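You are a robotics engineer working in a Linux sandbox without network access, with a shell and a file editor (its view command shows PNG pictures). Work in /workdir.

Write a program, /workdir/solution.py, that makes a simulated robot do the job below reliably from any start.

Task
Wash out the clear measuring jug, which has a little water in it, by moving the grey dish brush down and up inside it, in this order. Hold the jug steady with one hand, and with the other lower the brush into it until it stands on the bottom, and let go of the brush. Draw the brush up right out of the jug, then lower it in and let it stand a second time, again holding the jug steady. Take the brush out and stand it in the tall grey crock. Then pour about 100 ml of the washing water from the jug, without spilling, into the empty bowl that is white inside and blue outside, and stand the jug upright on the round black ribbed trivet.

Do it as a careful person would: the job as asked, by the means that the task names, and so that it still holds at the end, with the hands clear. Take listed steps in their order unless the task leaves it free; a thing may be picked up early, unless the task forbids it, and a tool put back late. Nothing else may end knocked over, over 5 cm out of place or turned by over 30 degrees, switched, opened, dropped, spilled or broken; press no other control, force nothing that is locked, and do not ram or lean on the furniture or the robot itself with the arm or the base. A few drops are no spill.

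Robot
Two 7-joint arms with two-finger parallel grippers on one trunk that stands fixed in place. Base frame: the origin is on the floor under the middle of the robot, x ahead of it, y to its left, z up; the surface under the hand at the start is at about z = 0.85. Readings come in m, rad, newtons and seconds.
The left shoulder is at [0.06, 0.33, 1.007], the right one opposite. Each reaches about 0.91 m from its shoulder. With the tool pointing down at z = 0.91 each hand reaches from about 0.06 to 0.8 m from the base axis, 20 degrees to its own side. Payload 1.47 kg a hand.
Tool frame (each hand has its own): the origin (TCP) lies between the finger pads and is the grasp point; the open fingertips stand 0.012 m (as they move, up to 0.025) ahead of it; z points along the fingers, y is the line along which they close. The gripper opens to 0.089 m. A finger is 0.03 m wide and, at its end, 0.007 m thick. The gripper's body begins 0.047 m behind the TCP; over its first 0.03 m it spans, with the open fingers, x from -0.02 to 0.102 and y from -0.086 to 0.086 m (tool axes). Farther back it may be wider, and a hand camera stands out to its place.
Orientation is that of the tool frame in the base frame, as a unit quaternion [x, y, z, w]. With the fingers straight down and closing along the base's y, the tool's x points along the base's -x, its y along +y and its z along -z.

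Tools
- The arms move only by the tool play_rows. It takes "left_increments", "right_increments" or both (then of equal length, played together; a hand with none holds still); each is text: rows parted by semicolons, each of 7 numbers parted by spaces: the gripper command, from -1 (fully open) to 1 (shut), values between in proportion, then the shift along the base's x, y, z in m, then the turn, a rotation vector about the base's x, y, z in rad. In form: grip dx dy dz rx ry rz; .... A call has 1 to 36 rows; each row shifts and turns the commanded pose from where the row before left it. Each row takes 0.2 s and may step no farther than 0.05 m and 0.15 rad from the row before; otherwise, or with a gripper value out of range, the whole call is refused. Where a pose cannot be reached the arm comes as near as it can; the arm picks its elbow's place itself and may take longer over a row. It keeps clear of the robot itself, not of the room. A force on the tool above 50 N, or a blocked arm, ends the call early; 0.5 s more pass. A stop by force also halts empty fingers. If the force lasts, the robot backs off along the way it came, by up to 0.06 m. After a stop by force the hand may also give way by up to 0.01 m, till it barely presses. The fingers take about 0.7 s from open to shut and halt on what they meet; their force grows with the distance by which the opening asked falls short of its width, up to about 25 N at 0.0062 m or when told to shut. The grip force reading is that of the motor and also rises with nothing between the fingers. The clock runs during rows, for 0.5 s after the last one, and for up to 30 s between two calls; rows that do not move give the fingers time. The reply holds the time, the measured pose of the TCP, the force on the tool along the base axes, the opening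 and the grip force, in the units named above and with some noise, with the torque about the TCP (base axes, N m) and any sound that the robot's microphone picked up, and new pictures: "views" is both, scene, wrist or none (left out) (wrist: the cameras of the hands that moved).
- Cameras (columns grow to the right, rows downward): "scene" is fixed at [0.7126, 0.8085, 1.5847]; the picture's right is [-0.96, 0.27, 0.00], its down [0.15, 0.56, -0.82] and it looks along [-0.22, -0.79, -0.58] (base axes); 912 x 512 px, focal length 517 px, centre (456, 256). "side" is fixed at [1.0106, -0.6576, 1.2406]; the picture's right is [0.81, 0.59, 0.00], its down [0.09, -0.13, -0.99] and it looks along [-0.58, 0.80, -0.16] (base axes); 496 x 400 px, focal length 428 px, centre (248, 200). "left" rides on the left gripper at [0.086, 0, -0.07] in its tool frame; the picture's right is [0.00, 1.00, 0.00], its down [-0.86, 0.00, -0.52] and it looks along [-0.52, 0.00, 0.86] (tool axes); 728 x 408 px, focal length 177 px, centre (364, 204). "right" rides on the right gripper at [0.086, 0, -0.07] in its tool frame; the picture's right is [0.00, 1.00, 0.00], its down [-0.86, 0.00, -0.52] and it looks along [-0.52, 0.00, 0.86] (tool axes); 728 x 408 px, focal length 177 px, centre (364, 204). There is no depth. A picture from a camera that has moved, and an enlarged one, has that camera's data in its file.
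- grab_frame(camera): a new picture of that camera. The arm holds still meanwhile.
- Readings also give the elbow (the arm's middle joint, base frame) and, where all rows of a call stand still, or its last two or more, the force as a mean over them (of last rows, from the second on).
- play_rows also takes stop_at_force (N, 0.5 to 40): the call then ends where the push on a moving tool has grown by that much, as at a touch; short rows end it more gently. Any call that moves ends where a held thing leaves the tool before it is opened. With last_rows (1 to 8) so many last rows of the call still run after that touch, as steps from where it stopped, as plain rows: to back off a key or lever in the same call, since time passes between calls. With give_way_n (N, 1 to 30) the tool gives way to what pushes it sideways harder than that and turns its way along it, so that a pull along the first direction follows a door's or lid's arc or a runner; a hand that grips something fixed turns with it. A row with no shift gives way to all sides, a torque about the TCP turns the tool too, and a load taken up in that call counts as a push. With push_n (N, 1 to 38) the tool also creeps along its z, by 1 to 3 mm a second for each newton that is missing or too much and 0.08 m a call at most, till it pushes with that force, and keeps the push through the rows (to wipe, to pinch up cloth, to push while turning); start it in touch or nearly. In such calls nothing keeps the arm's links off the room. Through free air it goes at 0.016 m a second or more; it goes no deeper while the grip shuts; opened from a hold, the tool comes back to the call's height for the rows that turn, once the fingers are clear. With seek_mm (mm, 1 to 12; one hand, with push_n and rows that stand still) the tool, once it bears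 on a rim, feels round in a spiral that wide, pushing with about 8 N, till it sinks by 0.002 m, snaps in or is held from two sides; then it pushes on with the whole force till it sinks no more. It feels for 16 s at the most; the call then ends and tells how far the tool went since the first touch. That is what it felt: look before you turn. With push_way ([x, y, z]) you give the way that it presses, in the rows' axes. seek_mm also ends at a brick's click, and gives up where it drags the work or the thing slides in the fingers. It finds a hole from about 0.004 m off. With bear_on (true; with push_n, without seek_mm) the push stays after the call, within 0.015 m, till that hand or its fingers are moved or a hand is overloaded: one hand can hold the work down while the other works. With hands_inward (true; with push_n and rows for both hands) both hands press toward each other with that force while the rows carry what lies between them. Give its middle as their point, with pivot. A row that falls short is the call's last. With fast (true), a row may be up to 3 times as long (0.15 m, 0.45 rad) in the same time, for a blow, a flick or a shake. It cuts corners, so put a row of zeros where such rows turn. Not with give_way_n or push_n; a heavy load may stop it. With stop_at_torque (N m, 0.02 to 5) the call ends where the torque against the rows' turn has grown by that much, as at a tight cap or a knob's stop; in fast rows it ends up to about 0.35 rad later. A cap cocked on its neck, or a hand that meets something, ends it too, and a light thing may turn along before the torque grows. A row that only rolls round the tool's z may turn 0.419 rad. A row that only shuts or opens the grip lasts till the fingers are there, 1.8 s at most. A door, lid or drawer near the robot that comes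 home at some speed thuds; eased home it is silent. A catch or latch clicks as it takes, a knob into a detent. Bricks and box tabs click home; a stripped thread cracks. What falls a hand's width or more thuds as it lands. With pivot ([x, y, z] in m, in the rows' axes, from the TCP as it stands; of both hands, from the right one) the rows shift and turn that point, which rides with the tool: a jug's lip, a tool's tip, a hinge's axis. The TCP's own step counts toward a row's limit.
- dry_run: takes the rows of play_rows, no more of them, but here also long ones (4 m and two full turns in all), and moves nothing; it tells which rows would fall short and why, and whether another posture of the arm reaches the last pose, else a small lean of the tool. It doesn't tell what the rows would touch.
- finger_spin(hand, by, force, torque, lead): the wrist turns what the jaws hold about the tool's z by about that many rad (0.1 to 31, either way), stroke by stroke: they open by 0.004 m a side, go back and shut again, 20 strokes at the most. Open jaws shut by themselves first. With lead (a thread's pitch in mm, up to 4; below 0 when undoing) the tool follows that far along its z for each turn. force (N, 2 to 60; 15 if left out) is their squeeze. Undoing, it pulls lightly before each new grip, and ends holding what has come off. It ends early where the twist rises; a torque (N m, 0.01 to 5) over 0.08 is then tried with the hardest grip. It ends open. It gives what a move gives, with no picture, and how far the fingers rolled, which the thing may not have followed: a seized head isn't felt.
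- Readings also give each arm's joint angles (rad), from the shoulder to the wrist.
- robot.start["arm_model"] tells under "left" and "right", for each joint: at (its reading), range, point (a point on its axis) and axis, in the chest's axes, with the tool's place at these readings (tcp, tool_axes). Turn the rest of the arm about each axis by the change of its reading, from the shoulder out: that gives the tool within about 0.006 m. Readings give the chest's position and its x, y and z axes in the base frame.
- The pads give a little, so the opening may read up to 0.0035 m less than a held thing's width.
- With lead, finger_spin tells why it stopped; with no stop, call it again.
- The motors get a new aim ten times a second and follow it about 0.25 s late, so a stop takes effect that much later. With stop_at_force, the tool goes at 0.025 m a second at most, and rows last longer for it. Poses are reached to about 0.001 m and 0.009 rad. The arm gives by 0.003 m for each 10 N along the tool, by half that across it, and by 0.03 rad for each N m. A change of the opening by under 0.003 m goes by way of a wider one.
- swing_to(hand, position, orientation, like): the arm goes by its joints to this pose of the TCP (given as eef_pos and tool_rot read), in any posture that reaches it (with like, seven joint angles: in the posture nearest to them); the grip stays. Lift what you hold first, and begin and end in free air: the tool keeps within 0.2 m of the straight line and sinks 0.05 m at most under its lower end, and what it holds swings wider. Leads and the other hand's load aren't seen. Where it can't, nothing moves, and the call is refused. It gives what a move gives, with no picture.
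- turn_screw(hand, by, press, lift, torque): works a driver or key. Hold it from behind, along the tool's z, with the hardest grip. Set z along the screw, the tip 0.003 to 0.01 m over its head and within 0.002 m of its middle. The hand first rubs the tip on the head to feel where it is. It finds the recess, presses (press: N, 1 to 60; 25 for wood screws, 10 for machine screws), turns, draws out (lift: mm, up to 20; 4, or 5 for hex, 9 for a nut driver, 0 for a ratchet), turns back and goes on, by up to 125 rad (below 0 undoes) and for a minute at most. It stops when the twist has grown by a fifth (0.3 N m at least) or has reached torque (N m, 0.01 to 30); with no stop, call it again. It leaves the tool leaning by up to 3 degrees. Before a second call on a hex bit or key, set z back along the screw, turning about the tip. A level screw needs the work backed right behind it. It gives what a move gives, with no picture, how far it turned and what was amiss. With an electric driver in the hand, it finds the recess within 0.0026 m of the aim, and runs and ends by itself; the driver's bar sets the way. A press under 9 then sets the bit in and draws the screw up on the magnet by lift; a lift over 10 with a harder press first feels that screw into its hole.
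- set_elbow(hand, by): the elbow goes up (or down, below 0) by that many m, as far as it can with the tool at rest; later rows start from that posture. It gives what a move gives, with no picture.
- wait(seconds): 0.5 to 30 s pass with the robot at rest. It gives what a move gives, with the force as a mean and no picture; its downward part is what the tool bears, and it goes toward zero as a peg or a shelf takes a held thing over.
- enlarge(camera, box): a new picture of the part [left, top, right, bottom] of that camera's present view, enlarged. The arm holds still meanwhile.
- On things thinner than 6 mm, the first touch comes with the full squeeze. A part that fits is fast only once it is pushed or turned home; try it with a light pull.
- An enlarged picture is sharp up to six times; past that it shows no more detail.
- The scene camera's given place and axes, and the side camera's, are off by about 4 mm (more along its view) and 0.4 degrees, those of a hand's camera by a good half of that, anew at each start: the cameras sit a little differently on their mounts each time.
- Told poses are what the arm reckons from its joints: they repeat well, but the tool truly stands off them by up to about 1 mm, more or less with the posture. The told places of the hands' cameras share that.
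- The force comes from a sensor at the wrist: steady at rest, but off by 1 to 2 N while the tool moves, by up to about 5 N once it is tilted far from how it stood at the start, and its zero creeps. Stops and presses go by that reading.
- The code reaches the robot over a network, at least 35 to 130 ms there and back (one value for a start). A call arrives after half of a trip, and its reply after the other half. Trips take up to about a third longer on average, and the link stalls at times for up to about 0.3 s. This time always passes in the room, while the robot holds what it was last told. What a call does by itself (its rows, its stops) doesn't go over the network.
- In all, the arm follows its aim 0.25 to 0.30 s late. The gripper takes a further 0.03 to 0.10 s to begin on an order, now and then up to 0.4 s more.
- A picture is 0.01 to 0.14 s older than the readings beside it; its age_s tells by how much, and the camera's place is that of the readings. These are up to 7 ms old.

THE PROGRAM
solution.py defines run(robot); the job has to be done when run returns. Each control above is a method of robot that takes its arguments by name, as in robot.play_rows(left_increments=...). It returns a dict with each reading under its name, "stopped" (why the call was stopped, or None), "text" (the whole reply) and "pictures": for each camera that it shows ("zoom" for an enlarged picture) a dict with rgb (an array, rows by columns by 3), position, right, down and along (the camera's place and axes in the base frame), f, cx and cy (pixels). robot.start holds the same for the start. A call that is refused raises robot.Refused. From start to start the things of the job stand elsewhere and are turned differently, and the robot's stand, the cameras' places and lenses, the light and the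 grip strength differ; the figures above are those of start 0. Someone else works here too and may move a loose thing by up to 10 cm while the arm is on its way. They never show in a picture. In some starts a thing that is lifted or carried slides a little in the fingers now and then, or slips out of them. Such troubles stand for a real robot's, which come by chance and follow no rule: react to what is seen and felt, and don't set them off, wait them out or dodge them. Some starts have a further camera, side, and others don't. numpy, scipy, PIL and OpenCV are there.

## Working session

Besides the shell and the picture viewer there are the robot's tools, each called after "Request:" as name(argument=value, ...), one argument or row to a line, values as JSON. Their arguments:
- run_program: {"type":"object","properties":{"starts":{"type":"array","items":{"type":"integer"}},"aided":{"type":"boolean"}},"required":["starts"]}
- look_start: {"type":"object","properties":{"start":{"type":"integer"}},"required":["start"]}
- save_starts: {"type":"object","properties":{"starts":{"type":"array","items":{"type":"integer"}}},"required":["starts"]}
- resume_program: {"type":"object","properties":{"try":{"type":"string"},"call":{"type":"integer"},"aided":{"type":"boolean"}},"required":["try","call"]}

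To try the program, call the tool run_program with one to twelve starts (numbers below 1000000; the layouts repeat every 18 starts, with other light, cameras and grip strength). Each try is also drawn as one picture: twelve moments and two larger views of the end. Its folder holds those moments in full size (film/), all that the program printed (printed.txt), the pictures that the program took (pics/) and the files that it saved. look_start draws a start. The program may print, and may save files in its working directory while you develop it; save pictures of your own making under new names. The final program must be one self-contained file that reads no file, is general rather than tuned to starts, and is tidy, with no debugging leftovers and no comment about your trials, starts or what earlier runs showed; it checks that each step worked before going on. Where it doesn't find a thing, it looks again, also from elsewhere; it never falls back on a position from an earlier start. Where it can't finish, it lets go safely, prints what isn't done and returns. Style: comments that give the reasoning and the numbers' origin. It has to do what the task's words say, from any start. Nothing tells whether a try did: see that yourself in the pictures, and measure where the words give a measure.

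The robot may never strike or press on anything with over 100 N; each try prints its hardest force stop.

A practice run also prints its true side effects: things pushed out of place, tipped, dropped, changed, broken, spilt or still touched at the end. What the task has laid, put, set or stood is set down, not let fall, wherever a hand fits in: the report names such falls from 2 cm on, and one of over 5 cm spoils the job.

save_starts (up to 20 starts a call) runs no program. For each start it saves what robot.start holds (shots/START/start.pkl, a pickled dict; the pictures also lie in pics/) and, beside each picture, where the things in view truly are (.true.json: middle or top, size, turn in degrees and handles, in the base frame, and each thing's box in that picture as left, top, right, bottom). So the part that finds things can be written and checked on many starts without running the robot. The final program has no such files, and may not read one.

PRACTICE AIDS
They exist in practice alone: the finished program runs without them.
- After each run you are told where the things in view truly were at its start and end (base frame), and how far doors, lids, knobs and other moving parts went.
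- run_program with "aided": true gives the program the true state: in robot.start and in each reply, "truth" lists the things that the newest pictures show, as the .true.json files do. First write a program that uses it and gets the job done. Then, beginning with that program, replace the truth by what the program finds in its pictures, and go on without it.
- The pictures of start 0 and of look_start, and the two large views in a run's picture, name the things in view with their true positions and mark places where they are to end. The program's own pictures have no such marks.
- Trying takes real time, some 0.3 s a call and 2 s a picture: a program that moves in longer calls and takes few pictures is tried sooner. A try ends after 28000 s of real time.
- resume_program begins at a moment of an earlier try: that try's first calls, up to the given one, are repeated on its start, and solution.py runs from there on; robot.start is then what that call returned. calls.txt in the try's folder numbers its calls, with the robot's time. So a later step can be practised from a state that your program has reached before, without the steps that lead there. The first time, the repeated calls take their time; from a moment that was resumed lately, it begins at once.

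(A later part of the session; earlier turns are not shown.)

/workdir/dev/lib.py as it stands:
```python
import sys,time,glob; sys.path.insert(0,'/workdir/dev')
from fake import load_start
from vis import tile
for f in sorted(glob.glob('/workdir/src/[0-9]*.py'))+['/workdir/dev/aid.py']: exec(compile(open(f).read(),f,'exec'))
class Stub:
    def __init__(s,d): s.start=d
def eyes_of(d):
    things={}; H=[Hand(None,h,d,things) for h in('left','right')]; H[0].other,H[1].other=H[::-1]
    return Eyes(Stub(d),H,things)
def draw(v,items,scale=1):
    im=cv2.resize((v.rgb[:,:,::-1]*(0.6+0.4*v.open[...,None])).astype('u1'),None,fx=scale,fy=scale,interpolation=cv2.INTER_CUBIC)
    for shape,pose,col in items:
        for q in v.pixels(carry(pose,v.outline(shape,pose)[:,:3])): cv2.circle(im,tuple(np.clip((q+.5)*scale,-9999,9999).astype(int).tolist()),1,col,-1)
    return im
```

```bash
cd /workdir; cat src/5_job.py; cat dev/p1.py dev/fake.py
```

```text
# ---------------------------------------------------------------------------------------------
# The job
# ---------------------------------------------------------------------------------------------

WANTED = 100   # ml
WATER = 120    # ml, from its level in the jug; it only sets the first tilt, the bowl is measured
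# Openings that leave about 0.017 m on each side of the part that is to be taken.
OPEN_FOR_HANDLE, OPEN_FOR_RIM = 0.058, 0.04
BACK_OFF = 0.07


def least_cost(plans):
    return plans[0].cost if plans else np.inf


class Job:
    """Each step starts from whatever state it finds, so that it can be taken up again."""

    def __init__(self, robot):
        self.robot, self.things = robot, {}
        readings = dict(robot.start)
        self.hands = left, right = [Hand(robot, name, readings, self.things)
                                    for name in ("left", "right")]
        left.other, right.other = right, left
        self.eyes = Eyes(robot, self.hands, self.things)
        self.jug_hand, self.brush_hand = self.hands
        self.steadied = False
        self.poured = 0

    def wait(self, hand, seconds):
        hand.note(self.robot.wait(seconds=seconds))

    def survey(self):
        # The plainest things first: the place that one takes up is then ruled out for the next.
        self.eyes.survey([name for name in ("crock", "bowl", "trivet", "jug", "brush")
                          if name not in self.things])
        if self.things["trivet"][1, 3] < self.things["crock"][1, 3]:
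            self.brush_hand, self.jug_hand = self.hands

    def has_moved(self, name, limit=0.012):
        before = self.things[name]
        self.eyes.locate(name)
        move, rotation = difference(before, self.things[name])
        return norm(move) > limit or norm(rotation) > 8 * DEG

    def approach(self, hand, name, begin):
        """Begin a way to a thing and look at it again from there, until it has stayed put.
        Returns the way, corrected by that last and closest look."""
        for _ in range(4):
            planned = self.things[name]
            way = begin()
            if not self.has_moved(name):
                way = self.things[name] @ inverse(planned) @ way
                hand.way_out = way[0]
                return way
        raise Trouble(f"the {name} does not stay in one place")

    def back_off(self, hand):
        goal, hand.way_out = hand.way_out, None
        if goal is not None:
            hand.move((goal, STEADY))

    def park(self, hand, reach=0.3, width=0.4):
        """Take an empty hand up and out to its own side, looking down."""
        spots = itertools.product((reach, reach + 0.08), (width, width + 0.1), (0.38, 0.46))
        side = np.sign(hand.arm.shoulder[1])
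        ways = [[tool_pose([x, side * y, TABLE + z], -Z, Y)] for x, y, z in spots]
        hand.begin(ways, 0.1 * np.arange(len(ways)), [hand.gap], ["side"])

    # ----- The jug held steady

    def open_for_jug(self, grasp):
        on_rim = norm((place(grasp) - place(self.things["jug"]))[:2]) < JUG_RIM + 0.01
        return OPEN_FOR_RIM if on_rim else OPEN_FOR_HANDLE

    def way_to_jug(self, grasp):
        pose = self.things["jug"] @ grasp
        on_rim = self.open_for_jug(pose) == OPEN_FOR_RIM
        return [raised(pose, BACK_OFF) if on_rim else backed(pose, BACK_OFF), pose]

    def close_in_on_jug(self, begin):
        hand = self.jug_hand
        self.eyes.locate("jug")
        way = self.approach(hand, "jug", begin)
        hand.set_gap(self.open_for_jug(way[1]))
        hand.move((way[0], STEADY), (way[1], GENTLE))
        return way

    def steady_jug(self):
        """Hold the jug where it stands, in a way that leaves room for the brush: by the handle,
        or by the rim if the handle points away or to the side that the brush comes from."""
        hand = self.jug_hand
        grasps, costs = zip(*(
            [(handle_grasp(pitch * DEG, side), 0.3 * (side < 0))
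             for pitch in (20, 35, 50, 70) for side in (1, -1)]
            + [(rim_grasp(where * DEG, lean * DEG, side), 1)
               for where in (-135, -110, -85, -60, 60, 85, 110, 135)
               for lean in (-45, 45) for side in (1, -1)]))

        def dipping(plan):
            other = copy(self.brush_hand)
            other.other = hand.after(plan, self.open_for_jug(plan.way[-1]) - 0.035)
            return least_cost(other.plans(*self.ways_into("jug", other)))

        def begin():
            ways = [self.way_to_jug(grasp) for grasp in grasps]
            return hand.begin(ways, costs, [OPEN_FOR_RIM] * 2, ["jug"], sequel=dipping)

        self.park(self.brush_hand, width=0.25)
        self.close_in_on_jug(begin)
        hand.grip("jug")
        self.steadied = True

    def free_jug(self):
        self.steadied = False
        self.jug_hand.let_go(self.open_for_jug(self.jug_hand.pose))
        self.back_off(self.jug_hand)

    # ----- The brush

    def find_brush(self):
        """Tells which hollow the brush stands in; None if it lies on the counter."""
        head = carry(self.things["brush"], HEAD_MIDDLE[None])[0]
        for hollow in HOLLOWS:
            if norm((head - place(self.things[hollow]))[:2]) < JUG_RIM:
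                pose = self.eyes.standing_brush(hollow)
                if pose is not None:
                    self.things["brush"] = pose
                    return hollow
        self.eyes.locate("brush")
        return None

    def take_brush(self):
        hand = self.brush_hand
        if hand.load:
            return
        hollow = self.find_brush()
        hand.set_gap(OPEN_FOR_HANDLE)
        way = self.reach_standing_brush(hollow) if hollow else self.reach_lying_brush()
        hand.move((way[1], STEADY), (way[2], GENTLE))
        hand.take("brush")
        hand.way_out = way[-1]
        hand.move((way[3], GENTLE), *((pose, STEADY) for pose in way[4:]))
        hand.way_out = None

    def reach_lying_brush(self):
        # At 10 degrees the pads' edges lie along the rising handle, which gives the best hold.
        slants = np.array([10, 20, 0, 30, -10])

        def begin():
            grasps = [brush_grasp(self.things["brush"], slant * DEG, 0) for slant in slants]
            ways = [[raised(grasp, z) for z in (0.1, 0.03, 0, 0.02, 0.2)] for grasp in grasps]
            return self.brush_hand.begin(ways, abs(slants - 12) / 15,
                                         [OPEN_FOR_HANDLE] * 3 + [0.024] * 2, ["brush", "counter"])

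        return self.approach(self.brush_hand, "brush", begin)

    def hanging(self, hollow, back, height, beside):
        """The brush upright with its lowest point at that height, and its back to that side. In
        the jug it gives way by up to 0.016 m to the knuckles of a hand that pinches the rim."""
        foot = place(self.things[hollow])[:2]
        away = foot - place(backed(beside.pose, 0.04))[:2]
        foot = foot + unit(away) * np.clip(0.095 - norm(away), 0, 0.016)
        return standing(foot, back, TABLE + height + 0.026) @ HANGING

    def reach_standing_brush(self, hollow):
        hand, (floor, _, top, _) = self.brush_hand, HOLLOWS[hollow]
        for _ in range(3):
            brush, before = self.things["brush"], hand.pose
            # Where its back faces once the brush has been set upright by the shortest turn.
            frame = (brush @ inverse(HANGING))[:3, :3]
            back = np.arctan2(frame[1, 0] - frame[0, 1], frame[0, 0] + frame[1, 1])
            out = [raised(brush, 0.012), self.hanging(hollow, back, floor + 0.05, hand.other),
                   self.hanging(hollow, back, top + 0.06, hand.other)]
            ways, costs = [], []
            for slant, roll in itertools.product((10, 20, 30, 40), range(-180, 180, 30)):
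                grasp = brush_grasp(brush, slant * DEG, roll * DEG)
                ways.append([backed(grasp, BACK_OFF), backed(grasp, 0.035), grasp,
                             *(pose @ inverse(brush) @ grasp for pose in out)])
                costs.append(abs(slant - 20) / 60 + abs(np.sin(2 * roll * DEG)) + abs(roll) / 180)
            way = hand.begin(ways, costs, [OPEN_FOR_HANDLE] * 3 + [0.024] * 3, ["brush", hollow])
            if norm(place(hand.pose) - place(before)) < 0.05:
                break
            if self.find_brush() != hollow:
                raise Trouble(f"the brush is not in the {hollow}")
        hand.way_out = way[0]
        return way

    def check_load(self, shape, hand):
        """Measure how the load sits in the fingers: it turns most easily about their line."""
        if hand.load == "brush":
            guess = Guess(hand.pose @ hand.hold, [0.005, 0.002, 0.003, 0.08, 0.06, 0.02], GRIP_POINT)
        else:
            guess = Guess(hand.pose @ hand.hold, [0.004] * 3 + [0.04] * 3, place(inverse(hand.hold)))
        pose = self.eyes.check(shape, guess, LOOKS[hand.load].least)
        if pose is not None:
            self.things[hand.load], hand.hold = pose, inverse(hand.pose) @ pose

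    def ways_into(self, hollow, hand):
        """The brush over the hollow, down inside, leaning against the rim, and the hand back off.
        With its bristles down (roll 180) the brush does not roll when it is let go."""
        floor, _, top, _ = HOLLOWS[hollow]
        ways, costs = [], []
        for roll, side in itertools.product((180, 150, 210, 90, 270), range(0, 360, 15)):
            rest = standing(place(self.things[hollow]), side * DEG) @ leaning_brush(hollow, roll * DEG)
            poses = [self.hanging(hollow, (side + roll) * DEG, z, hand.other)
                     for z in (top + 0.06, floor + 0.05)]
            way = [pose @ inverse(hand.hold) for pose in (*poses, raised(rest, 0.01), rest)]
            ways.append(way + [backed(way[-1], BACK_OFF)])
            costs.append(abs(roll - 180) / 40)
        return ways, costs, [0.024] * 4 + [OPEN_FOR_HANDLE], [hollow, "counter"], 3

    def bring_brush_over(self, hollow):
        return self.brush_hand.begin(*self.ways_into(hollow, self.brush_hand))

    def stand_brush(self, hollow):
        hand = self.brush_hand
        self.bring_brush_over(hollow)
        if hollow == "crock" and self.has_moved("crock"):
            self.bring_brush_over(hollow)
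        self.check_load(brush_outline, hand)
        way = self.bring_brush_over(hollow)
        hand.way_out = way[0]
        hand.move((way[1], STEADY))
        if hollow == "crock" and self.has_moved("crock"):
            raise Trouble("the crock is not round the brush")
        hand.move((way[2], GENTLE))
        if not hand.touch_down(0.03):
            raise Trouble(f"the brush did not meet the bottom of the {hollow}")
        hand.way_out = backed(hand.pose, BACK_OFF)
        hand.let_go(OPEN_FOR_HANDLE)
        self.back_off(hand)
        self.wait(hand, 1)
        if self.find_brush() != hollow:
            raise Trouble(f"the brush does not stand in the {hollow}")

    def wash(self):
        self.take_brush()
        if not self.steadied:
            self.steady_jug()
        self.stand_brush("jug")

    def put_brush_away(self):
        self.eyes.locate("crock")
        self.take_brush()
        self.stand_brush("crock")

    # ----- Pouring

    def ways_onto_trivet(self, hand):
        ends = [standing(place(self.things["trivet"]), yaw, TABLE + TRIVET_HEIGHT) @ inverse(hand.hold)
                for yaw in np.arange(0, 360, 15) * DEG]
        return ([[raised(end, 0.125), end] for end in ends], [0] * len(ends), [hand.gap] * 2,
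                ["trivet", "counter"])

    def pouring_ways(self, grasp):
        """For each side of the bowl: over it, tilted, and upright again."""
        return [[pouring(self.things["bowl"], side, tilt * DEG) @ grasp
                 for tilt in (0, 30, 60, 86, 60, 30, 0)] for side in np.arange(0, 360, 20) * DEG]

    def cost_onto_trivet(self, plan, hold):
        hand = self.jug_hand.after(plan, 0.01)
        hand.load, hand.hold = "jug", hold
        ways, costs, gaps, near = self.ways_onto_trivet(hand)
        return least_cost(hand.plans([[hand.pose, *way] for way in ways], costs, [0.01, *gaps], near,
                                     start=hand.q))

    def take_jug(self):
        """Held by the handle, the jug's weight twists it between the pads with more than a weak
        grip may bear. The wall beside the handle is much nearer to its middle and lies flat
        between the pads, so that grasp comes first."""
        hand = self.jug_hand
        grasps = [(rim_grasp(sign * 45 * DEG, -sign * lean * DEG, side), abs(lean - 45) / 60)
                  for sign in (1, -1) for lean in (45, 25, -25, -50) for side in (1, -1)]
        grasps.append((handle_grasp(25 * DEG), 3))

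        def begin():
            ways, costs = [], []
            for grasp, cost in grasps:
                first = self.way_to_jug(grasp)
                ways += [[*first, raised(first[1], 0.14), *way] for way in self.pouring_ways(grasp)]
                costs += [cost] * (len(ways) - len(costs))
            return hand.begin(ways, costs, [OPEN_FOR_RIM] * 2 + [0.01] * 8, ["jug"], sequel=(
                lambda plan: self.cost_onto_trivet(plan, inverse(plan.way[-9]) @ self.things["jug"])))

        way = self.close_in_on_jug(begin)
        hand.take("jug")
        hand.move((raised(way[1], 0.02), GENTLE), (way[2], STEADY))
        hand.way_out = None

    def pour(self):
        hand = self.jug_hand
        if self.steadied:
            self.free_jug()
        if not hand.load:
            self.park(self.brush_hand, width=0.25)
            self.take_jug()
        shape = drained_jug_outline if self.poured else jug_outline
        for _ in range(3):
            ways = self.pouring_ways(inverse(hand.hold))
            hand.begin(ways, [0] * len(ways), [hand.gap] * 7, ["bowl"],
                       sequel=lambda plan: self.cost_onto_trivet(plan, hand.hold))
            if not self.has_moved("bowl"):
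                break
        self.check_load(shape, hand)
        side = bearing(self.things["jug"][:3, 0])

        def tilted(angle):
            return pouring(self.things["bowl"], side, angle) @ inverse(hand.hold)

        # The water reaches the lip at 73 degrees.
        hand.way_out = tilted(0)
        hand.move((tilted(30 * DEG), STEADY), (tilted(60 * DEG), STEADY))
        if self.has_moved("bowl", 0.025):
            raise Trouble("the bowl is not under the jug")
        self.check_load(drained_jug_outline, hand)
        # Two thirds go in first; what the bowl then holds tells how much further to tilt.
        expected = max(self.poured, 2 * WANTED / 3)
        tilt = tilt_that_leaves(WATER - expected)
        for _ in range(5):
            hand.move((tilted(tilt), POURING))
            self.wait(hand, 2.5)
            self.poured = self.eyes.water_in_bowl() or expected
            if self.poured > 0.93 * WANTED:
                break
            tilt += tilt_that_leaves(WATER - WANTED) - tilt_that_leaves(WATER - self.poured)
            expected = WANTED
        hand.move(*((tilted(angle * DEG), STEADY) for angle in (60, 30, 0)))
        hand.way_out = None

    def put_jug_away(self):
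        hand = self.jug_hand
        self.check_load(drained_jug_outline, hand)
        way = self.approach(hand, "trivet", lambda: hand.begin(*self.ways_onto_trivet(hand)))
        hand.move((raised(way[1], 0.02), STEADY))
        if not hand.touch_down(0.032):
            raise Trouble("the jug did not meet the trivet")
        hand.way_out = self.way_to_jug(inverse(hand.hold))[0]
        self.free_jug()
        self.park(hand)

    def recover(self, attempt):
        raise


def run(robot):
    job = Job(robot)
    steps = [(job.survey, "find the things"),
             (job.wash, "stand the brush in the jug"),
             (job.wash, "stand the brush in the jug a second time"),
             (job.put_brush_away, "stand the brush in the crock"),
             (job.pour, "pour 100 ml into the bowl"),
             (job.put_jug_away, "stand the jug on the trivet")]
    for step, _ in steps:
        step()
# offline check of the planning: fake robot, true places.  p1.py A B [jitter]
import lib, traceback
from lib import *
from fake import Fake
class FakeEyes:
    def __init__(s,robot,hands,things): s.things=things; s.T=robot.T
    def survey(s,names):
        for n in names: s.things[n]=s.T[n]
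    def locate(s,n): pass
    def check(s,shape,guess,least): return guess.pose
    def standing_brush(s,h): return s.things['brush']
    def water_in_bowl(s): return 100
lib.Eyes=FakeEyes
def td(s,depth): s.move((raised(s.pose,-depth+(0.02 if s.load=='brush' else 0.012)),CREEPING)); return True
Hand.touch_down=td
import os, collections
WHY=os.environ.get('WHY')
def why(s,ways,costs,gaps,near,carried=99):
    C=collections.Counter()
    for wi,w in enumerate(ways):
        path=[(0,w[0])]+[(k,p) for k in range(1,len(w)) for p in between(w[k-1],w[k],.03,.12)]; bad=None
        for k,p in path:
            if s.tool_spare(p,gaps[k],k<=carried,near)<=0:
                b=s.tool_balls(gaps[k],k<=carried); tch=np.r_[IS_FINGER,np.ones(len(b)-HAND_BALLS,bool)]
                g={n:(np.where(tch,9,v-b[:,3]) if n in near else v-b[:,3]-.012) for n,v in s.clearances(carry(p,b[:,:3]),near).items()}
                n=min(g,key=lambda n:g[n].min()); bad=(k,n,int(g[n].argmin())); break
        if not bad:
            q,u=s.arm.solve(s.guesses(60),w[0]); q=q[u]; bad='ok' if len(q) else 'noik'
            for k,p in path:
                if not len(q): break
                ch=s.arm.step(q,p)[0]; r,e=s.arm.step(q+ch,p); q=q+ch+r
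                ok=np.array([s.arm_spare(q,k<=carried)>0,s.arm.slack(q)>.04,e<.03,norm(ch)<.6])
                if not ok.all(0).any():
                    j=int(ok[:,0].argmin()); bad=(k,['arm','slack','err','sing'][j])
                    if j==0:
                        g={n:(v-LINK_BALLS[5:,4]-.022) for n,v in s.clearances(s.arm.link_balls(q[0])[0][5:]).items()}; n=min(g,key=lambda n:g[n].min()); bad+=(n,int(g[n].argmin())+5) if g[n].min()<0 else('self',)
                    if j==1: bad+=(int(np.minimum(q[0]-s.arm.low,s.arm.high-q[0]).argmin())+1,)
                q=q[ok.all(0)]
        C[(wi//18,bad) if len(ways)>200 and bad=='ok' else bad]+=1
    print(C.most_common(24))
bg=Hand.begin; pl=Hand.plans; LOG=[]; ALL=[]
def plans(s,*a,**k): r=pl(s,*a,**k); ALL.extend(r); return r
def begin(s,ways,*a,**k):
    t=time.process_time(); f=[x.name for x in traceback.extract_stack() if x.name not in('begin','<lambda>','approach','close_in_on_jug')][-1]; LOG.append(f[:8]+':'); ALL.clear(); t0=s.robot.t
    try: w=bg(s,ways,*a,**k)
    except Trouble:
        if WHY: why(s,ways,*a)
        raise
    if WHY==f: why(s,ways,*a)
    i=[k for k,x in enumerate(ways) if np.allclose(x,w)][0]; c=[p.cost for p in ALL if len(p.way)>=len(w) and np.allclose(p.way[-len(w):],w)][-1]
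    LOG[-1]+=f"{i//18 if f=='take_jug' else i//24 if 'bring' in f else i}/{c:.1f}"+(f"({time.process_time()-t:.0f}s)" if time.process_time()-t>2.5 else '')+(f"[{s.robot.t-t0:.0f}]" if s.robot.t-t0>8 else '')
    if c<2 and f not in('steady_jug','take_jug') and '[' not in LOG[-1]: LOG.pop()
    return w
Hand.begin=begin; Hand.plans=plans
jit=float(sys.argv[3]) if len(sys.argv)>3 else 0
for n in range(int(sys.argv[1]),int(sys.argv[2])):
    d=load_start(n%36); f=Fake(vars(lib),d); T=true_poses(d['truth']); rng=np.random.default_rng(n); LOG.clear(); t=time.process_time()
    for k in('crock','bowl','trivet'): T[k]=standing(place(T[k]))
    def foot(k,p): return np.c_[carry(p,LOAD_BALLS['brush'][:,:3]*[1,1,0]),LOAD_BALLS['brush'][:,3]] if k=='brush' else np.array([[*carry(p,X[None]*o)[0],r] for o,r,h in COLUMNS[k]])
    if jit:
      for k in T:
        for _ in range(50):
            p=shift(heading(np.array(rng.uniform(0,7)))*rng.uniform(0,jit))@T[k]@turn(Z*rng.uniform(-4,4)*(k in('jug','brush'))); a=foot(k,p)
            if a[:,0].min()>0.2 and all((distances(a[:,:3],foot(m,T[m])[:,:3])-a[:,3:]-foot(m,T[m])[:,3]).min()>0.035 for m in T if m!=k): T[k]=p; break
    f.T=T; f.closed=lambda h: .0245 if h=='right' else .008 if f.gap[h]<.01 or abs(f.gap[h]-.04)<.003 else .022
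    try: run(f); r='ok'
    except Trouble as e: r='FAIL '+str(e)
    print(n,'yaw %.0f %.0f'%(bearing(T['jug'][:3,0])/DEG,bearing(T['brush'][:3,0])/DEG),r,'t=%.0f cpu=%.0f'%(f.t,time.process_time()-t),*LOG,flush=True)
# kinematic stand-in for the robot, for checking plans offline
import pickle, numpy as np
from scipy.spatial.transform import Rotation
class Fake:
    class Refused(Exception): pass
    def __init__(s, ns, start):
        s.ns = ns; s.start = start; s.arms = {h: ns['Arm'](start['arm_model'][h], np.array(start['chest position'])) for h in ('left', 'right')}
        s.q = {h: np.array(start[h + '_joint angles']) for h in s.arms}; s.gap = {h: 0.089 for h in s.arms}; s.t = 0; s.calls = 0
        s.closed = lambda h: 0.022 if h == 'left' else 0.0245
    def reply(s):
        s.calls += 1
        o = dict(stopped=None, text='', clock=s.t)
        for h, a in s.arms.items():
            T = a.links(s.q[h])[1]
            o.update({h + '_eef_pos': T[:3, 3].tolist(), h + '_tool_rot': Rotation.from_matrix(T[:3, :3]).as_quat().tolist(), h + '_joint angles': s.q[h].tolist(), h + '_finger_gap': s.gap[h], h + '_finger_force': 20, h + '_wrist_force': [0, 0, 0], h + '_mean force': [0, 0, 0], h + '_wrist_torque': [0, 0, 0]})
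        return o
    def play_rows(s, **kw):
        for h, a in s.arms.items():
            if h + '_increments' not in kw: continue
            T = a.links(s.q[h])[1]; rows = kw[h + '_increments'].split(';'); assert len(rows) <= 36
            for r in rows:
                r = np.array(r.split(), float); assert np.linalg.norm(r[1:4]) <= 0.05 and np.linalg.norm(r[4:]) <= 0.15 and abs(r[0]) <= 1
                p = T[:3, 3] + r[1:4]; T = s.ns['turn'](r[4:]) @ T; T[:3, 3] = p
                for i in range(3): s.q[h] = np.clip(s.q[h] + a.step(s.q[h], T)[0], a.low - 0.02, a.high)
                s.gap[h] = (1 - r[0]) / 2 * 0.089 if r[0] < 0.99 else s.closed(h); s.t += 0.2
        s.t += 0.6
        return s.reply()
    def swing_to(s, hand, position, orientation, like):
        s.t += 0.8 + np.abs(np.array(like) - s.q[hand]).max() * 1.3; s.q[hand] = np.array(like); return s.reply()
    def wait(s, seconds): s.t += seconds + 0.6; return s.reply()
    def grab_frame(s, camera): return dict(pictures={camera: {}}, truth=s.start.get('truth'))
    def enlarge(s, camera, box): return dict(pictures={'zoom': {}})
def load_start(n):
    import json, glob
    d = pickle.load(open(f'/workdir/shots/{n}/start.pkl', 'rb')); T = {}
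    for f in glob.glob(f'/workdir/shots/{n}/pics/*.true.json'):
        for t in json.load(open(f))['things']: T[t['name']] = t
    d['truth'] = list(T.values()); return d
if __name__ == '__main__':
    import sys, os
    ns = {}; exec(open('/workdir/solution.py').read(), ns); os.chdir('/tmp')
    for n in sys.argv[1:]:
        f = Fake(ns, load_start(int(n))); ns['run'](f); print('time', f.t, f.calls)
```

```bash
cd /workdir; cat src/4_eyes.py
```

```text
# ---------------------------------------------------------------------------------------------
# Seeing
# ---------------------------------------------------------------------------------------------

CELL = 0.0025   # of the maps that are searched: about one pixel of the plain pictures
WORKSPACE = np.array([[0.12, -0.6], [1.05, 0.72]])   # as far as the arms reach over the counter
IN_SIGHT = 0.4  # the least part of an outline by which a thing is judged
WATER_HEIGHT, WATER_RADIUS = 0.021, 0.0485


def edge_field(image, valid, by_hue):
    """The direction of the edge at each pixel as (cos 2a, sin 2a), so that light on dark and dark
    on light count alike. Its length nears 1 where the edge stands out from the grain, however
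    faint it is, and random texture averages to 0. The brush is as bright as the counter and only
    a little bluer, so with by_hue a change of hue counts sixfold."""
    image = np.log(image.astype(np.float32) + 20)
    if by_hue:
        image += 5 * (image - image.mean(2, keepdims=True))
    image = cv2.GaussianBlur(image, (0, 0), 0.8)
    dx, dy = cv2.Scharr(image, -1, 1, 0), cv2.Scharr(image, -1, 0, 1)
    xx, yy, xy = (dx * dx).sum(2), (dy * dy).sum(2), (dx * dy).sum(2)
    energy = xx + yy + 1e-9
    # Only narrow ridges of the slope count, which leaves out soft shadows.
    sharp = cv2.morphologyEx(np.sqrt(energy), cv2.MORPH_TOPHAT, np.ones((5, 5))) ** 2
    grain = np.median(energy[valid]) + 0.01 if valid.any() else 1
    strength = np.float32(valid * sharp / (sharp + grain))
    return np.dstack([yy - xx, -2 * xy]) * (strength / energy)[..., None]


def doubled(direction):
    x, y = np.moveaxis(unit(direction), -1, 0)
    return np.stack([x * x - y * y, 2 * x * y], -1)


def sample(image, pixels):
    return cv2.remap(image, pixels.astype(np.float32), None, cv2.INTER_LINEAR)


class View:
    """A picture with its camera, whose pose has the picture's right, down and along as axes."""

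    def __init__(self, camera, picture, pose):
        self.camera, self.rgb, self.f = camera, picture["rgb"], picture["f"]
        self.eye, self.axes = place(pose), pose[:3, :3]
        self.centre = np.array([picture["cx"], picture["cy"]]) - 0.5
        self.open = np.ones(self.rgb.shape[:2], np.float32)
        self.fields = {}

    def depth(self, points):
        return (points - self.eye) @ self.axes[:, 2]

    def pixels(self, points):
        local = (points - self.eye) @ self.axes
        return self.centre + self.f * local[..., :2] / np.maximum(local[..., 2:], 1e-3)

    def pixel_size(self, point):
        return max(self.depth(point), 0.05) / self.f

    def error(self, point):
        """How far beside a point this camera may see it, from the errors given for its mount."""
        error = np.hypot(0.004, 0.4 * DEG * norm(point - self.eye))
        return error if self.camera == "scene" else 0.55 * error

    def block(self, cloud):
        """Mark what lies behind the hull of these points as hidden."""
        cloud = cloud[self.depth(cloud) > 0.005]
        if len(cloud) > 2:
            cv2.fillConvexPoly(self.open, cv2.convexHull(self.pixels(cloud).astype(np.int32)), 0)

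    def shown(self, points):
        return sample(self.open, self.pixels(points)[None])[0] > 0.99

    def outline(self, shape, pose):
        return shape(carry(inverse(pose), self.eye[None])[0])

    def sight(self, shape, pose):
        """The part of an outline that is in sight."""
        return self.shown(carry(pose, self.outline(shape, pose)[:, :3])).mean()

    def field(self, blur, by_hue):
        if (blur, by_hue) not in self.fields:
            self.fields[blur, by_hue] = (
                cv2.GaussianBlur(self.field(0, by_hue), (0, 0), blur) * blur ** 0.5 if blur
                else edge_field(self.rgb, self.open > 0, by_hue))
        return self.fields[blur, by_hue]

    def match(self, shape, poses, blur):
        """For each of several like poses, how well the outline lies on edges that are blurred by
        that many m: 1 at best, 0 by chance."""
        points, tangents = np.hsplit(self.outline(shape, poses[0]), 2)
        pixels = self.pixels(carry(poses, points))
        directions = doubled(self.pixels(carry(poses, points + 0.001 * tangents)) - pixels)
        octave = np.log2(blur / self.pixel_size(carry(poses[0], points).mean(0)))
        field = self.field(2 ** int(np.clip(round(octave), 0, 4)),
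                           shape in (brush_outline, tail_outline))
        return (sample(field, pixels) * directions).sum(-1).mean(-1)

    def colours(self, points):
        """The logarithms of red, green and blue at those of the points that are in sight."""
        return np.log(sample(self.rgb, self.pixels(points)[None])[0] + 5.0)[self.shown(points)]


# A shape is a function that gives a thing's outline (points with their tangents, in the thing's
# frame) as it is seen from a camera at the place "eye" in that frame.

def loop(points):
    return np.c_[points, unit(np.roll(points, -1, 0) - np.roll(points, 1, 0))]


def ring(radius, z, count=60):
    return loop(circle(radius, z, count))


def flanks(spine, width, thickness, eye):
    """Both edges of a bar that runs in the x-z plane, with elliptic sections of these half axes."""
    tangent = unit(np.gradient(spine, axis=0))
    a = Y * np.reshape(width, (-1, 1))
    b = np.cross(tangent, Y) * np.reshape(thickness, (-1, 1))
    across = np.cross(tangent, spine - eye)
    share = unit(np.c_[(a * across).sum(1), (b * across).sum(1)])
    edges = [spine + side * (a * share[:, :1] + b * share[:, 1:]) for side in (-1, 1)]
    return np.vstack([np.c_[edge, unit(np.gradient(edge, axis=0))] for edge in edges])


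def sides(foot, rim, height, eye):
    radius = np.linspace(foot, rim, 16)
    return flanks(np.linspace(0.005, height - 0.005, 16)[:, None] * Z, radius, radius, eye)


def jug_rim():
    """The spout is drawn out of the round rim over about 25 degrees to each side."""
    angle = np.linspace(-np.pi, np.pi, 72, endpoint=False)
    spout = (-JUG_LIP[0] - JUG_RIM) * np.exp(-((np.pi - abs(angle)) / (16 * DEG)) ** 2)
    return loop(heading(angle) * (JUG_RIM - 0.0007 + spout)[:, None] + Z * (JUG_HEIGHT - 0.0005))


def jug_handle(eye):
    bend = np.linspace(0, np.pi / 2, 7)
    x = np.r_[np.linspace(0.062, 0.078, 5), 0.081 + 0.0145 * np.sin(bend),
              np.linspace(0.0955, 0.094, 16)]
    z = np.r_[np.full(5, 0.1325), 0.118 + 0.0145 * np.cos(bend), np.linspace(0.113, 0.033, 16)]
    return flanks(np.c_[x, 0 * x, z], 0.011, 0.0045, eye)


def jug_body(eye):
    return np.vstack([ring(WATER_RADIUS, WATER_HEIGHT), ring(JUG_RIM - 0.0007, JUG_HEIGHT),
                      sides(JUG_FOOT, JUG_RIM, JUG_HEIGHT, eye)])


def jug_marks(eye):
    return np.vstack([jug_rim(), jug_handle(eye)])


def jug_outline(eye, level=WATER_HEIGHT):
    return np.vstack([ring(WATER_RADIUS, level), jug_marks(eye),
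                      sides(JUG_FOOT, JUG_RIM, JUG_HEIGHT, eye)])


def drained_jug_outline(eye):
    return jug_outline(eye, 0.006)


def crock_outline(eye):
    foot = ring(CROCK_RIM - 0.003, 0.002, 40)
    return np.vstack([ring(CROCK_RIM, CROCK_HEIGHT - 0.002),
                      ring(CROCK_RIM - 0.006, CROCK_HEIGHT - 0.001, 30),
                      sides(CROCK_RIM - 0.002, CROCK_RIM, CROCK_HEIGHT, eye),
                      foot[foot[:, :2] @ eye[:2] > CROCK_RIM ** 2]])


def brush_outline(eye):
    x = np.linspace(-0.113, 0.072, 30)
    _, width, thickness = brush_section(x)
    # The tail is half an ellipsoid.
    half_axes = np.array([0.011, width[0], thickness[0]])
    towards = unit((eye - brush_spine(x[0])) / half_axes)
    facing = tool_pose(np.zeros(3), towards, unit(np.cross(towards, [1, 0.01, 0.2])))
    tail = loop(carry(facing, circle(1, 0, 20)) * half_axes + brush_spine(x[0]))
    head = loop(carry(BRUSH_HEAD, circle(HEAD_RADIUS, 0.002, 24)))
    return np.vstack([flanks(brush_spine(x), width, thickness, eye), tail[tail[:, 0] < x[0] + 0.002],
                      head[head[:, 0] > 0.079], loop(circle(0.0038, 0, 8) + BRUSH_HOLE)])


def tail_outline(eye):
    """What stands out of the crock."""
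    outline = brush_outline(eye)
    return outline[outline[:, 0] < -0.04]


def bowl_outline(eye):
    return ring(BOWL_RIM - 0.001, BOWL_HEIGHT - 0.001)


def trivet_outline(eye):
    return np.vstack([ring(TRIVET_RIM, TRIVET_HEIGHT - 0.003),
                      ring(TRIVET_RIM - 0.009, TRIVET_HEIGHT, 30)])


def disc(radius, z):
    return np.vstack([circle(radius * part, z, 24) for part in (0.25, 0.5, 0.75, 1)])


# How each thing looks. patterns: the nearly level parts of its outline, by which it is searched
# for. least: the match that it has to reach, about half of that of a clear picture. inside: where
# its tint is taken. tints: the bounds of its brightness, redness and blueness (see tint_fits).
Looks = namedtuple("Looks", "shape patterns least inside tints")
LOOKS = {
    "jug": Looks(jug_outline, [ring(WATER_RADIUS, WATER_HEIGHT, 120), ring(JUG_RIM, JUG_HEIGHT, 120)],
                 0.2, disc(0.04, WATER_HEIGHT), [(-0.6, 0.05), (-0.12, -0.01), (-0.06, 0.07)]),
    "crock": Looks(crock_outline, [ring(CROCK_RIM - 0.001, CROCK_HEIGHT, 120)],
                   0.33, disc(0.055, CROCK_HEIGHT), [(-1.1, 0.5), (-0.03, 0.08), (-0.1, 0.05)]),
    "bowl": Looks(bowl_outline, [ring(BOWL_RIM - 0.001, BOWL_HEIGHT, 120)],
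                  0.45, disc(0.06, BOWL_HEIGHT), [(-0.7, 0.4), (-0.06, 0.12), (-0.17, 0.02)]),
    "trivet": Looks(trivet_outline, [ring(TRIVET_RIM, TRIVET_HEIGHT - 0.003, 120)],
                    0.38, disc(0.08, TRIVET_HEIGHT), [(-1.6, -0.5), (-0.07, 0.07), (-0.06, 0.1)]),
    "brush": Looks(brush_outline, [brush_outline(Z)], 0.3, brush_spine(np.linspace(-0.1, 0.1, 40)),
                   [(-0.8, 0.3), (-0.06, 0.05), (0, 0.14)])}


def tint_fits(name, views, pose):
    """Whether at least half of the pictures show the thing's tint there. The tint is its
    brightness, redness and blueness as logarithms of the ratio to the counter beside it, so that
    the light and the camera's colour cast cancel. The brush needs counter on both of its sides."""
    inside, (low, high) = LOOKS[name].inside, np.transpose(LOOKS[name].tints)
    besides = [inside + Y * 0.024, inside - Y * 0.024] if name == "brush" else [disc(0.22, 0)[24:]]
    votes = []
    for view in views:
        own, *others = (view.colours(carry(pose, points)) for points in (inside, *besides))
        if min(map(len, (own, *others))) < 8:
            continue
        votes.append(True)
        for other in others:
            # The counter is the greyer half of what lies beside the thing.
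            colourful = np.ptp(other, axis=1)
            red, green, blue = own.mean(0) - np.median(other[colourful <= np.median(colourful)], 0)
            tint = green, red - green, blue - green
            votes[-1] &= ((low < tint) & (tint < high)).all()
    return 2 * sum(votes) >= len(votes) > 0


def candidates(name, patterns, views, box, count):
    """The likeliest poses of a thing on the counter within a box. Each picture is laid flat on
    the plane of each pattern, where the pattern has the same shape wherever the thing stands."""
    reach = int(0.135 / CELL)
    xs, ys = (np.arange(low - reach * CELL, high + reach * CELL, CELL) for low, high in box.T)
    grid = np.dstack([*np.meshgrid(xs, ys), np.zeros((len(ys), len(xs)))])
    yaws = np.arange(0, 360, 4) * DEG if name == "brush" else [0.0]
    votes = np.zeros((len(yaws), len(ys) - 2 * reach, len(xs) - 2 * reach), np.float32)
    for view, pattern in itertools.product(views, patterns):
        pixels = view.pixels(grid + Z * (TABLE + pattern[:, 2].mean()))
        shrink = CELL / view.pixel_size(np.r_[box.mean(0), TABLE])
        flat = sample(cv2.GaussianBlur(view.rgb, (0, 0), min(0.3 * shrink, 2)), pixels)
        valid = cv2.erode(sample(view.open, pixels), np.ones((5, 5))) > 0.99
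        if not valid.any():
            continue
        field = edge_field(flat, valid, name == "brush")
        if name == "brush":
            # It is grey on grey. Without this, any long edge of wood or metal would outvote it.
            colour = np.log(cv2.blur(flat, (3, 3)) + np.float32(5))
            colour -= np.median(colour[valid], 0)
            strange = (np.ptp(colour, axis=2) > 0.25) | (abs(colour[..., 1]) > 1)
            field[cv2.dilate(np.uint8(strange & valid), np.ones((7, 7))) > 0] = 0
        field = cv2.GaussianBlur(field, (0, 0), 0.7)
        # Each camera's votes are spread by its error, so that those of several cameras meet.
        spread = np.ones((9, 9) if view.camera == "scene" else (5, 5))
        for k, yaw in enumerate(yaws):
            spin = turn(Z * yaw)[:2, :3].T
            column, row = np.round(pattern[:, :3] @ spin / CELL).astype(int).T
            wide, high = abs(column).max(), abs(row).max()
            kernel = np.zeros((2 * high + 1, 2 * wide + 1, 2), np.float32)
            np.add.at(kernel, (row + high, column + wide), doubled(pattern[:, 3:] @ spin))
            part = field[reach - high:high - reach, reach - wide:wide - reach]
            vote = cv2.matchTemplate(part, kernel / len(pattern), cv2.TM_CCORR)
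            votes[k] += cv2.dilate(vote, spread) + 0.1 * vote
    best, grid, poses = votes.max(0), grid[reach:-reach, reach:-reach], []
    for _ in range(count):
        row, column = np.unravel_index(best.argmax(), best.shape)
        poses.append(standing(grid[row, column], yaws[votes[:, row, column].argmax()]))
        best[norm(grid - grid[row, column]) < 0.04] = -np.inf
    return poses


class Guess:
    """A pose with the doubt about it: three shifts, and three turns about pivot, in its frame."""

    def __init__(self, pose, doubt, pivot=(0, 0, 0)):
        self.pose, self.doubt, self.pivot = pose, np.array(doubt, float), np.array(pivot)
        self.free = np.flatnonzero(self.doubt)

    def poses(self, draws):
        change = np.zeros((len(draws), 6))
        change[:, self.free] = draws * self.doubt[self.free]
        return (self.pose @ shift(self.pivot + change[:, :3]) @ turn(change[:, 3:])
                @ shift(-self.pivot))

    def fit(self, view, shape):
        """The pose in which the outline matches one picture best, and that match. Random poses
        are drawn ever closer round the best ones, on edges that are blurred ever less."""
        random = np.random.default_rng(0)
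        mean, scatter = np.zeros(len(self.free)), np.eye(len(self.free))
        for blur in np.geomspace(0.5 * max(self.doubt[:3]), 0.0004, 8 + len(self.free)):
            draws = random.multivariate_normal(mean, scatter, 60 * len(self.free))
            draws[0] = mean
            poses = self.poses(draws)
            scores = view.match(shape, poses, blur)
            # What the picture leaves open stays where it was expected.
            order = np.argsort(0.003 * norm(draws) ** 2 - scores)
            best = draws[order[:len(order) // 8]]
            mean, scatter = best.mean(0), 0.8 * np.cov(best.T) + 0.25 * scatter
        return poses[order[0]], scores[order[0]]

    def fuse(self, shape, sightings):
        """The pose that agrees best with those fitted to several pictures. A camera's error
        shifts the whole outline, but leaves its form true to about 1.5 mm."""
        seen = []
        for view, pose in sightings:
            points = view.outline(shape, pose)[:, :3]
            points = points[view.shown(carry(pose, points))]
            seen.append((view, points, carry(pose, points)))

        def misses(draw):
            pose, parts = self.poses(draw[None])[0], [0.3 * draw]
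            for view, points, found in seen:
                miss = view.pixels(carry(pose, points)) - view.pixels(found)
                miss *= view.depth(found)[:, None] / view.f
                parts += [miss.mean(0) / view.error(place(pose)),
                          (miss - miss.mean(0)).ravel() / 0.0015 / np.sqrt(len(miss))]
            return np.concatenate(parts)

        return self.poses(least_squares(misses, np.zeros(len(self.free))).x[None])[0]


class Eyes:
    """Takes the pictures and finds the things in them. The side camera is not always there and
    looks too flat over the counter to place things, so it is not used."""

    def __init__(self, robot, hands, things):
        self.robot, self.things = robot, things
        self.hands = {hand.name: hand for hand in hands}
        self.plain = {name: robot.start["pictures"][name] for name in ("scene", *self.hands)}
        self.mounts = {}
        for camera, picture in self.plain.items():
            pose = tool_pose(*(np.array(picture[k]) for k in ("position", "along", "down")))
            self.mounts[camera] = inverse(self.carrier(camera)) @ pose

    def carrier(self, camera):
        return self.hands[camera].pose if camera in self.hands else np.eye(4)

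    def view(self, camera, picture, target):
        """The picture, with all marked as hidden that the arms and the crock put before target."""
        view = View(camera, picture, self.carrier(camera) @ self.mounts[camera])
        clouds = [cloud for hand in self.hands.values() for cloud in hand.hulls()]
        if "crock" in self.things and norm(place(self.things["crock"])[:2] - target[:2]) > 0.07:
            clouds.append(carry(self.things["crock"], np.vstack(
                [circle(CROCK_RIM + 0.003, z, 16) for z in (0, CROCK_HEIGHT)])))
        for cloud in clouds:
            if 0.04 < norm(cloud.mean(0) - view.eye) < norm(target - view.eye) + 0.1:
                view.block(cloud)
        return view

    def close_up(self, camera, target, radius):
        blank = View(camera, self.plain[camera], self.carrier(camera) @ self.mounts[camera])
        size = np.array(blank.open.shape[::-1])
        zoom = np.clip(size[1] * blank.pixel_size(target) / (2 * radius), 1, 6)
        if zoom < 1.2:
            picture = self.robot.grab_frame(camera=camera)["pictures"][camera]
        else:
            corner = np.clip(blank.pixels(target) - size / zoom / 2, 0, size - size / zoom)
            box = np.r_[corner, corner + size / zoom].astype(int).tolist()
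            picture = self.robot.enlarge(camera=camera, box=box)["pictures"]["zoom"]
        return self.view(camera, picture, target)

    def close_ups(self, shape, pose, radius=0.19):
        """New pictures, of about 1 mm a pixel, from the cameras that have the place in sight."""
        target = carry(pose, shape(Z)[:, :3]).mean(0)
        blanks = [self.view(camera, picture, target) for camera, picture in self.plain.items()]
        return [self.close_up(blank.camera, target, radius) for blank in blanks
                if blank.sight(shape, pose) > IN_SIGHT]

    @staticmethod
    def judge(views, shape, guess, least):
        """Fit a guess to each picture. Gives the match of what is in sight, the pose, and the
        pictures that bear it out, each with its own pose."""
        fits = [(view, *guess.fit(view, shape)) for view in views
                if view.sight(shape, guess.pose) > IN_SIGHT]
        sights = [max(view.sight(shape, pose), IN_SIGHT) for view, pose, _ in fits]
        sightings = [(view, pose) for (view, pose, score), sight in zip(fits, sights)
                     if score > least * sight]
        if not sightings:
            return 0, guess.pose, []
        # A scrap of an outline matches anywhere: the added 0.1 asks more of it.
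        return (sum(score for _, _, score in fits) / (sum(sights) + 0.1),
                guess.fuse(shape, sightings), sightings)

    def search(self, name, views, box, count):
        """The pose of a thing that stands or lies on the counter within a box, or None."""
        self.all = []
        looks, best = LOOKS[name], (LOOKS[name].least, None, [])
        for pose in candidates(name, looks.patterns, views, box, count):
            if any(norm(place(pose) - place(other)) < 0.08 for known, other in self.things.items()
                   if known not in (name, "brush")):
                continue
            if not tint_fits(name, views, pose):
                continue
            if name == "jug":
                turns = self.handle_turns(views, pose)
            else:
                turns = [0, np.pi] if name == "brush" else [0]
            for angle in turns:
                doubt = [0.012 if name == "brush" else 0.007, 0.007, 0, 0, 0, 0.06 * (len(turns) > 1)]
                found = self.judge(views, looks.shape, Guess(pose @ turn(Z * angle), doubt),
                                   looks.least)
                self.all.append((found[0], pose))
                best = max(best, found, key=lambda item: item[0])
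        self.last = best
        self.aim_scene_camera(*best[1:])
        return best[1]

    @staticmethod
    def handle_turns(views, pose):
        """The two likeliest directions of the handle of a jug whose body stands at this pose."""
        angles = np.arange(0, 360, 3) * DEG
        votes = np.zeros(len(angles))
        for view in views:
            body = Guess(pose, [0.007, 0.007, 0.002, 0, 0, 0]).fit(view, jug_body)[0]
            votes += [view.match(jug_marks, [body @ turn(Z * angle)] * np.ones(1), 0.001)[0]
                      for angle in angles]
        first = angles[votes.argmax()]
        votes[abs(wrap(angles - first)) < 10 * DEG] = -np.inf
        return first, angles[votes.argmax()]

    def aim_scene_camera(self, pose, sightings):
        """The hands' cameras are nearer and truer: turn the scene camera to agree with them."""
        if len(sightings) > 1 and sightings[0][0].camera == "scene":
            view, own = sightings[0]
            skew = np.cross(unit(place(own) - view.eye), unit(place(pose) - view.eye))
            self.mounts["scene"] = shift(view.eye) @ turn(0.8 * skew)
            self.mounts["scene"][:3, :3] = self.mounts["scene"][:3, :3] @ view.axes

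    def locate(self, name):
        """Find a thing on the counter: round its last place first, then everywhere."""
        pose = None
        if name in self.things:
            last = standing(place(self.things[name]), bearing(self.things[name][:3, 0]))
            # Someone may have moved it by 0.1 m.
            box = place(last)[:2] + np.array([[-0.125], [0.125]])
            pose = self.search(name, self.close_ups(LOOKS[name].shape, last), box, 2)
        if pose is None:
            self.survey([name])
        else:
            self.things[name] = pose

    def survey(self, names):
        middle = np.r_[WORKSPACE.mean(0), TABLE]
        views = [self.close_up(camera, middle, np.inf) for camera in self.plain]
        for name in names:
            pose = self.search(name, views, WORKSPACE, 6)
            if pose is None:
                raise Trouble(f"the {name} is not to be seen")
            self.things[name] = pose

    def check(self, shape, guess, least):
        """The pose of a thing that is expected near a guess, or None if it is not seen there."""
        found = self.judge(self.close_ups(shape, guess.pose), shape, guess, least)
        self.last = found
        return found[1] if found[0] > least else None

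    def standing_brush(self, hollow):
        """The pose of the brush in the jug or the crock, or None if it is not in there."""
        shape = brush_outline if hollow == "jug" else tail_outline
        views = self.close_ups(shape, self.things[hollow] @ leaning_brush(hollow, np.pi))
        least, doubt = LOOKS["brush"].least, [0.005, 0.007, 0.007, 0.25, 0.05, 0.05]

        def judged(pose):
            return self.judge(views, shape, Guess(pose, doubt, brush_spine(np.array(-0.04))), least)

        found = judged(self.things["brush"])
        if found[0] < 1.3 * least:
            # It has rolled along the rim, or fell in: try every way in which it can lean.
            poses = [self.things[hollow] @ turn(Z * side) @ leaning_brush(hollow, roll)
                     for roll in np.arange(0, 360, 45) * DEG for side in np.arange(0, 360, 6) * DEG]
            votes = [sum(view.match(shape, pose[None], 0.004)[0] for view in views) for pose in poses]
            found = max(found, *(judged(poses[k]) for k in np.argsort(votes)[-4:]),
                        key=lambda item: item[0])
        self.last = found
        return found[1] if found[0] > least else None

    def water_in_bowl(self):
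        """How many ml the bowl holds, or None if no camera shows it. The water's edge is the
        height on the bowl's wall at which the white turns darker and less red."""
        heights = np.arange(0.013, 0.036, 0.0002)
        wall = np.array([circle(np.interp(z, *BOWL_WALL), z, 90) for z in heights])
        steps = []
        for view in self.close_ups(bowl_outline, self.things["bowl"], 0.11):
            guess = Guess(self.things["bowl"], [0.007, 0.007, 0.003, 0, 0, 0])
            pose, score = guess.fit(view, bowl_outline)
            if score < LOOKS["bowl"].least * view.sight(bowl_outline, pose):
                continue
            # The near side of the bowl hides part of its wall.
            rays = carry(inverse(pose), view.eye[None]) - wall
            at_rim = wall + rays * (BOWL_HEIGHT - wall[..., 2:]) / rays[..., 2:]
            pixels = view.pixels(carry(pose, wall))
            shown = (norm(at_rim[..., :2]) < BOWL_RIM - 0.008) & (sample(view.open, pixels) > 0.99)
            colour = np.log(cv2.GaussianBlur(view.rgb, (0, 0), 1) + np.float32(5))
            wetness = np.where(shown, sample(colour, pixels) @ [-1.2, 0.5, 0.5], np.nan)
            steps.append(np.clip(wetness[:-8] - wetness[8:], -0.06, 0.06))
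        if not steps:
            return None
        steps = np.hstack(steps)
        strength = np.nansum(steps, 1) / (np.isfinite(steps).sum(1) + 10)
        self.last = strength.max()
        if strength.max() < 0.02:
            return None
        peak = (abs(np.arange(len(strength)) - strength.argmax()) < 8) * strength ** 4
        z = np.linspace(BOWL_WALL[0][0], np.average(heights[4:-4], weights=peak), 50)
        return 1e6 * np.pi * np.mean(np.interp(z, *BOWL_WALL) ** 2) * np.ptp(z)
```

```bash
cd /workdir; cat dev/lib.py dev/aid.py dev/v2.py; ls runs; ls dev
```

```text
import sys,time,glob; sys.path.insert(0,'/workdir/dev')
from fake import load_start
from vis import tile
for f in sorted(glob.glob('/workdir/src/[0-9]*.py'))+['/workdir/dev/aid.py']: exec(compile(open(f).read(),f,'exec'))
class Stub:
    def __init__(s,d): s.start=d
def eyes_of(d):
    things={}; H=[Hand(None,h,d,things) for h in('left','right')]; H[0].other,H[1].other=H[::-1]
    return Eyes(Stub(d),H,things)
def draw(v,items,scale=1):
    im=cv2.resize((v.rgb[:,:,::-1]*(0.6+0.4*v.open[...,None])).astype('u1'),None,fx=scale,fy=scale,interpolation=cv2.INTER_CUBIC)
    for shape,pose,col in items:
        for q in v.pixels(carry(pose,v.outline(shape,pose)[:,:3])): cv2.circle(im,tuple(np.clip((q+.5)*scale,-9999,9999).astype(int).tolist()),1,col,-1)
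    return im
import pickle, time
np.set_printoptions(precision=3, suppress=True, linewidth=200)
def true_poses(truth):
    out = {}
    for t in truth:
        n = [k for k in ('jug', 'brush', 'crock', 'bowl', 'trivet') if k in t['name']]
        if not n: continue
        n = n[0]; c = np.array(t.get('centre', t.get('top'))); yaw = t['yaw'] * DEG
        if n == 'jug': c = c - 0.0145 * heading(np.array(yaw))
        out[n] = standing(c, yaw)
    return out
def extra(o):
    return [l for l in o['text'].split('\n') if not l.startswith(('left_', 'right_', 'chest', 'clock', 'left joints allow', 'right joints allow'))]
CAMP = np.array([0.086, 0, -0.07]); CAMR = np.array([[0, 1, 0], [-0.856, 0, -0.517], [-0.517, 0, 0.856]]).T
class Rig:
    def __init__(s, robot):
        s.r = robot; s.readings = dict(robot.start); s.things = true_poses(robot.start['truth']); s.pics = {}
        s.L = Hand(robot, 'left', s.readings, s.things); s.R = Hand(robot, 'right', s.readings, s.things)
        s.L.other, s.R.other = s.R, s.L
        s.cams = robot.start['pictures']
    def zoom(s, tag, c, P, rad):
        if c in ('left', 'right'):
            T = (s.L if c == 'left' else s.R).pose; A = T[:3, :3] @ CAMR
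            p = dict(position=carry(T, CAMP[None])[0], right=A[:, 0], down=A[:, 1], along=A[:, 2], f=177.1, cx=364, cy=204)
        else: p = s.cams[c]
        d = P - p['position']; z = d @ p['along']; u = p['cx'] + p['f'] * (d @ p['right']) / z; v = p['cy'] + p['f'] * (d @ p['down']) / z; r = rad * p['f'] / z
        box = np.clip([u - r, v - r, u + r, v + r], 0, [2 * p['cx'], 2 * p['cy']] * 2).astype(int).tolist()
        try: s.pics[tag] = s.r.enlarge(camera=c, box=box)['pictures']['zoom']
        except s.r.Refused as e: print('refused', e); return
        s.stamp(tag)
    def stamp(s, tag):
        s.pics[tag]['readings'] = {k: v for k, v in s.readings.items() if k not in ('pictures', 'text')}
    def grab(s, tag, c):
        o = s.r.grab_frame(camera=c); s.pics[tag] = o['pictures'][c]; s.readings['truth'] = o['truth']; s.stamp(tag)
    def tr(s, n):
        t = [t for t in s.readings['truth'] if n in t['name']]
        return {k: t[0][k] for k in ('centre', 'yaw', 'tilt', 'foot_top_z', 'handles')} if t else None
    def go(s, h, ways, costs, gaps, **kw):
        t = time.process_time()
        res = h.choose(ways, costs, gaps, **kw)
        if res is None: print('NO PLAN'); return None
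        c = s.readings['clock']
        if kw.get('start') is None: h.travel(res[1])
        print('plan', h.name, res[0], '%.2f' % res[2])
        return res[0]
from lib import *
for s in range(int(sys.argv[1]),int(sys.argv[2])):
    d=load_start(s); T=true_poses(d['truth']); e=eyes_of(d); t=time.time(); line=''
    V=[e.view(c,p,np.r_[WORKSPACE.mean(0),TABLE]) for c,p in e.plain.items()]
    for n in('crock','bowl','trivet','jug','brush'):
        p=e.search(n,V,WORKSPACE,5)
        if p is None: line+=f' {n}: NONE'; continue
        e.things[n]=p; f=max([a for a,q in e.all if norm(place(q)-place(T[n]))>.1]+[0])
        dp,dr=difference(T[n],p); bad=norm(dp)>.015 or (n in('jug','brush') and norm(dr)>8*DEG)
        line+=f' {n}: {e.last[0]:.2f}/{f:.2f} {len(e.last[2])} {norm(dp)*1000:.0f}'+(f' {dr[2]/DEG:.0f}' if n in('jug','brush') else '')+' BAD'*int(bad)
    print(s,line,'%.1f'%(time.time()-t),flush=True)
002_start8
003_start8
004_start9
005_start8
005_start9
006_start9
aid.py
base.py
e1.py
e2.py
e3.py
e4.py
fake.py
fitik.py
kin.py
lib.py
ov.py
p1.py
v1.py
v2.py
v3.py
vis.py
```

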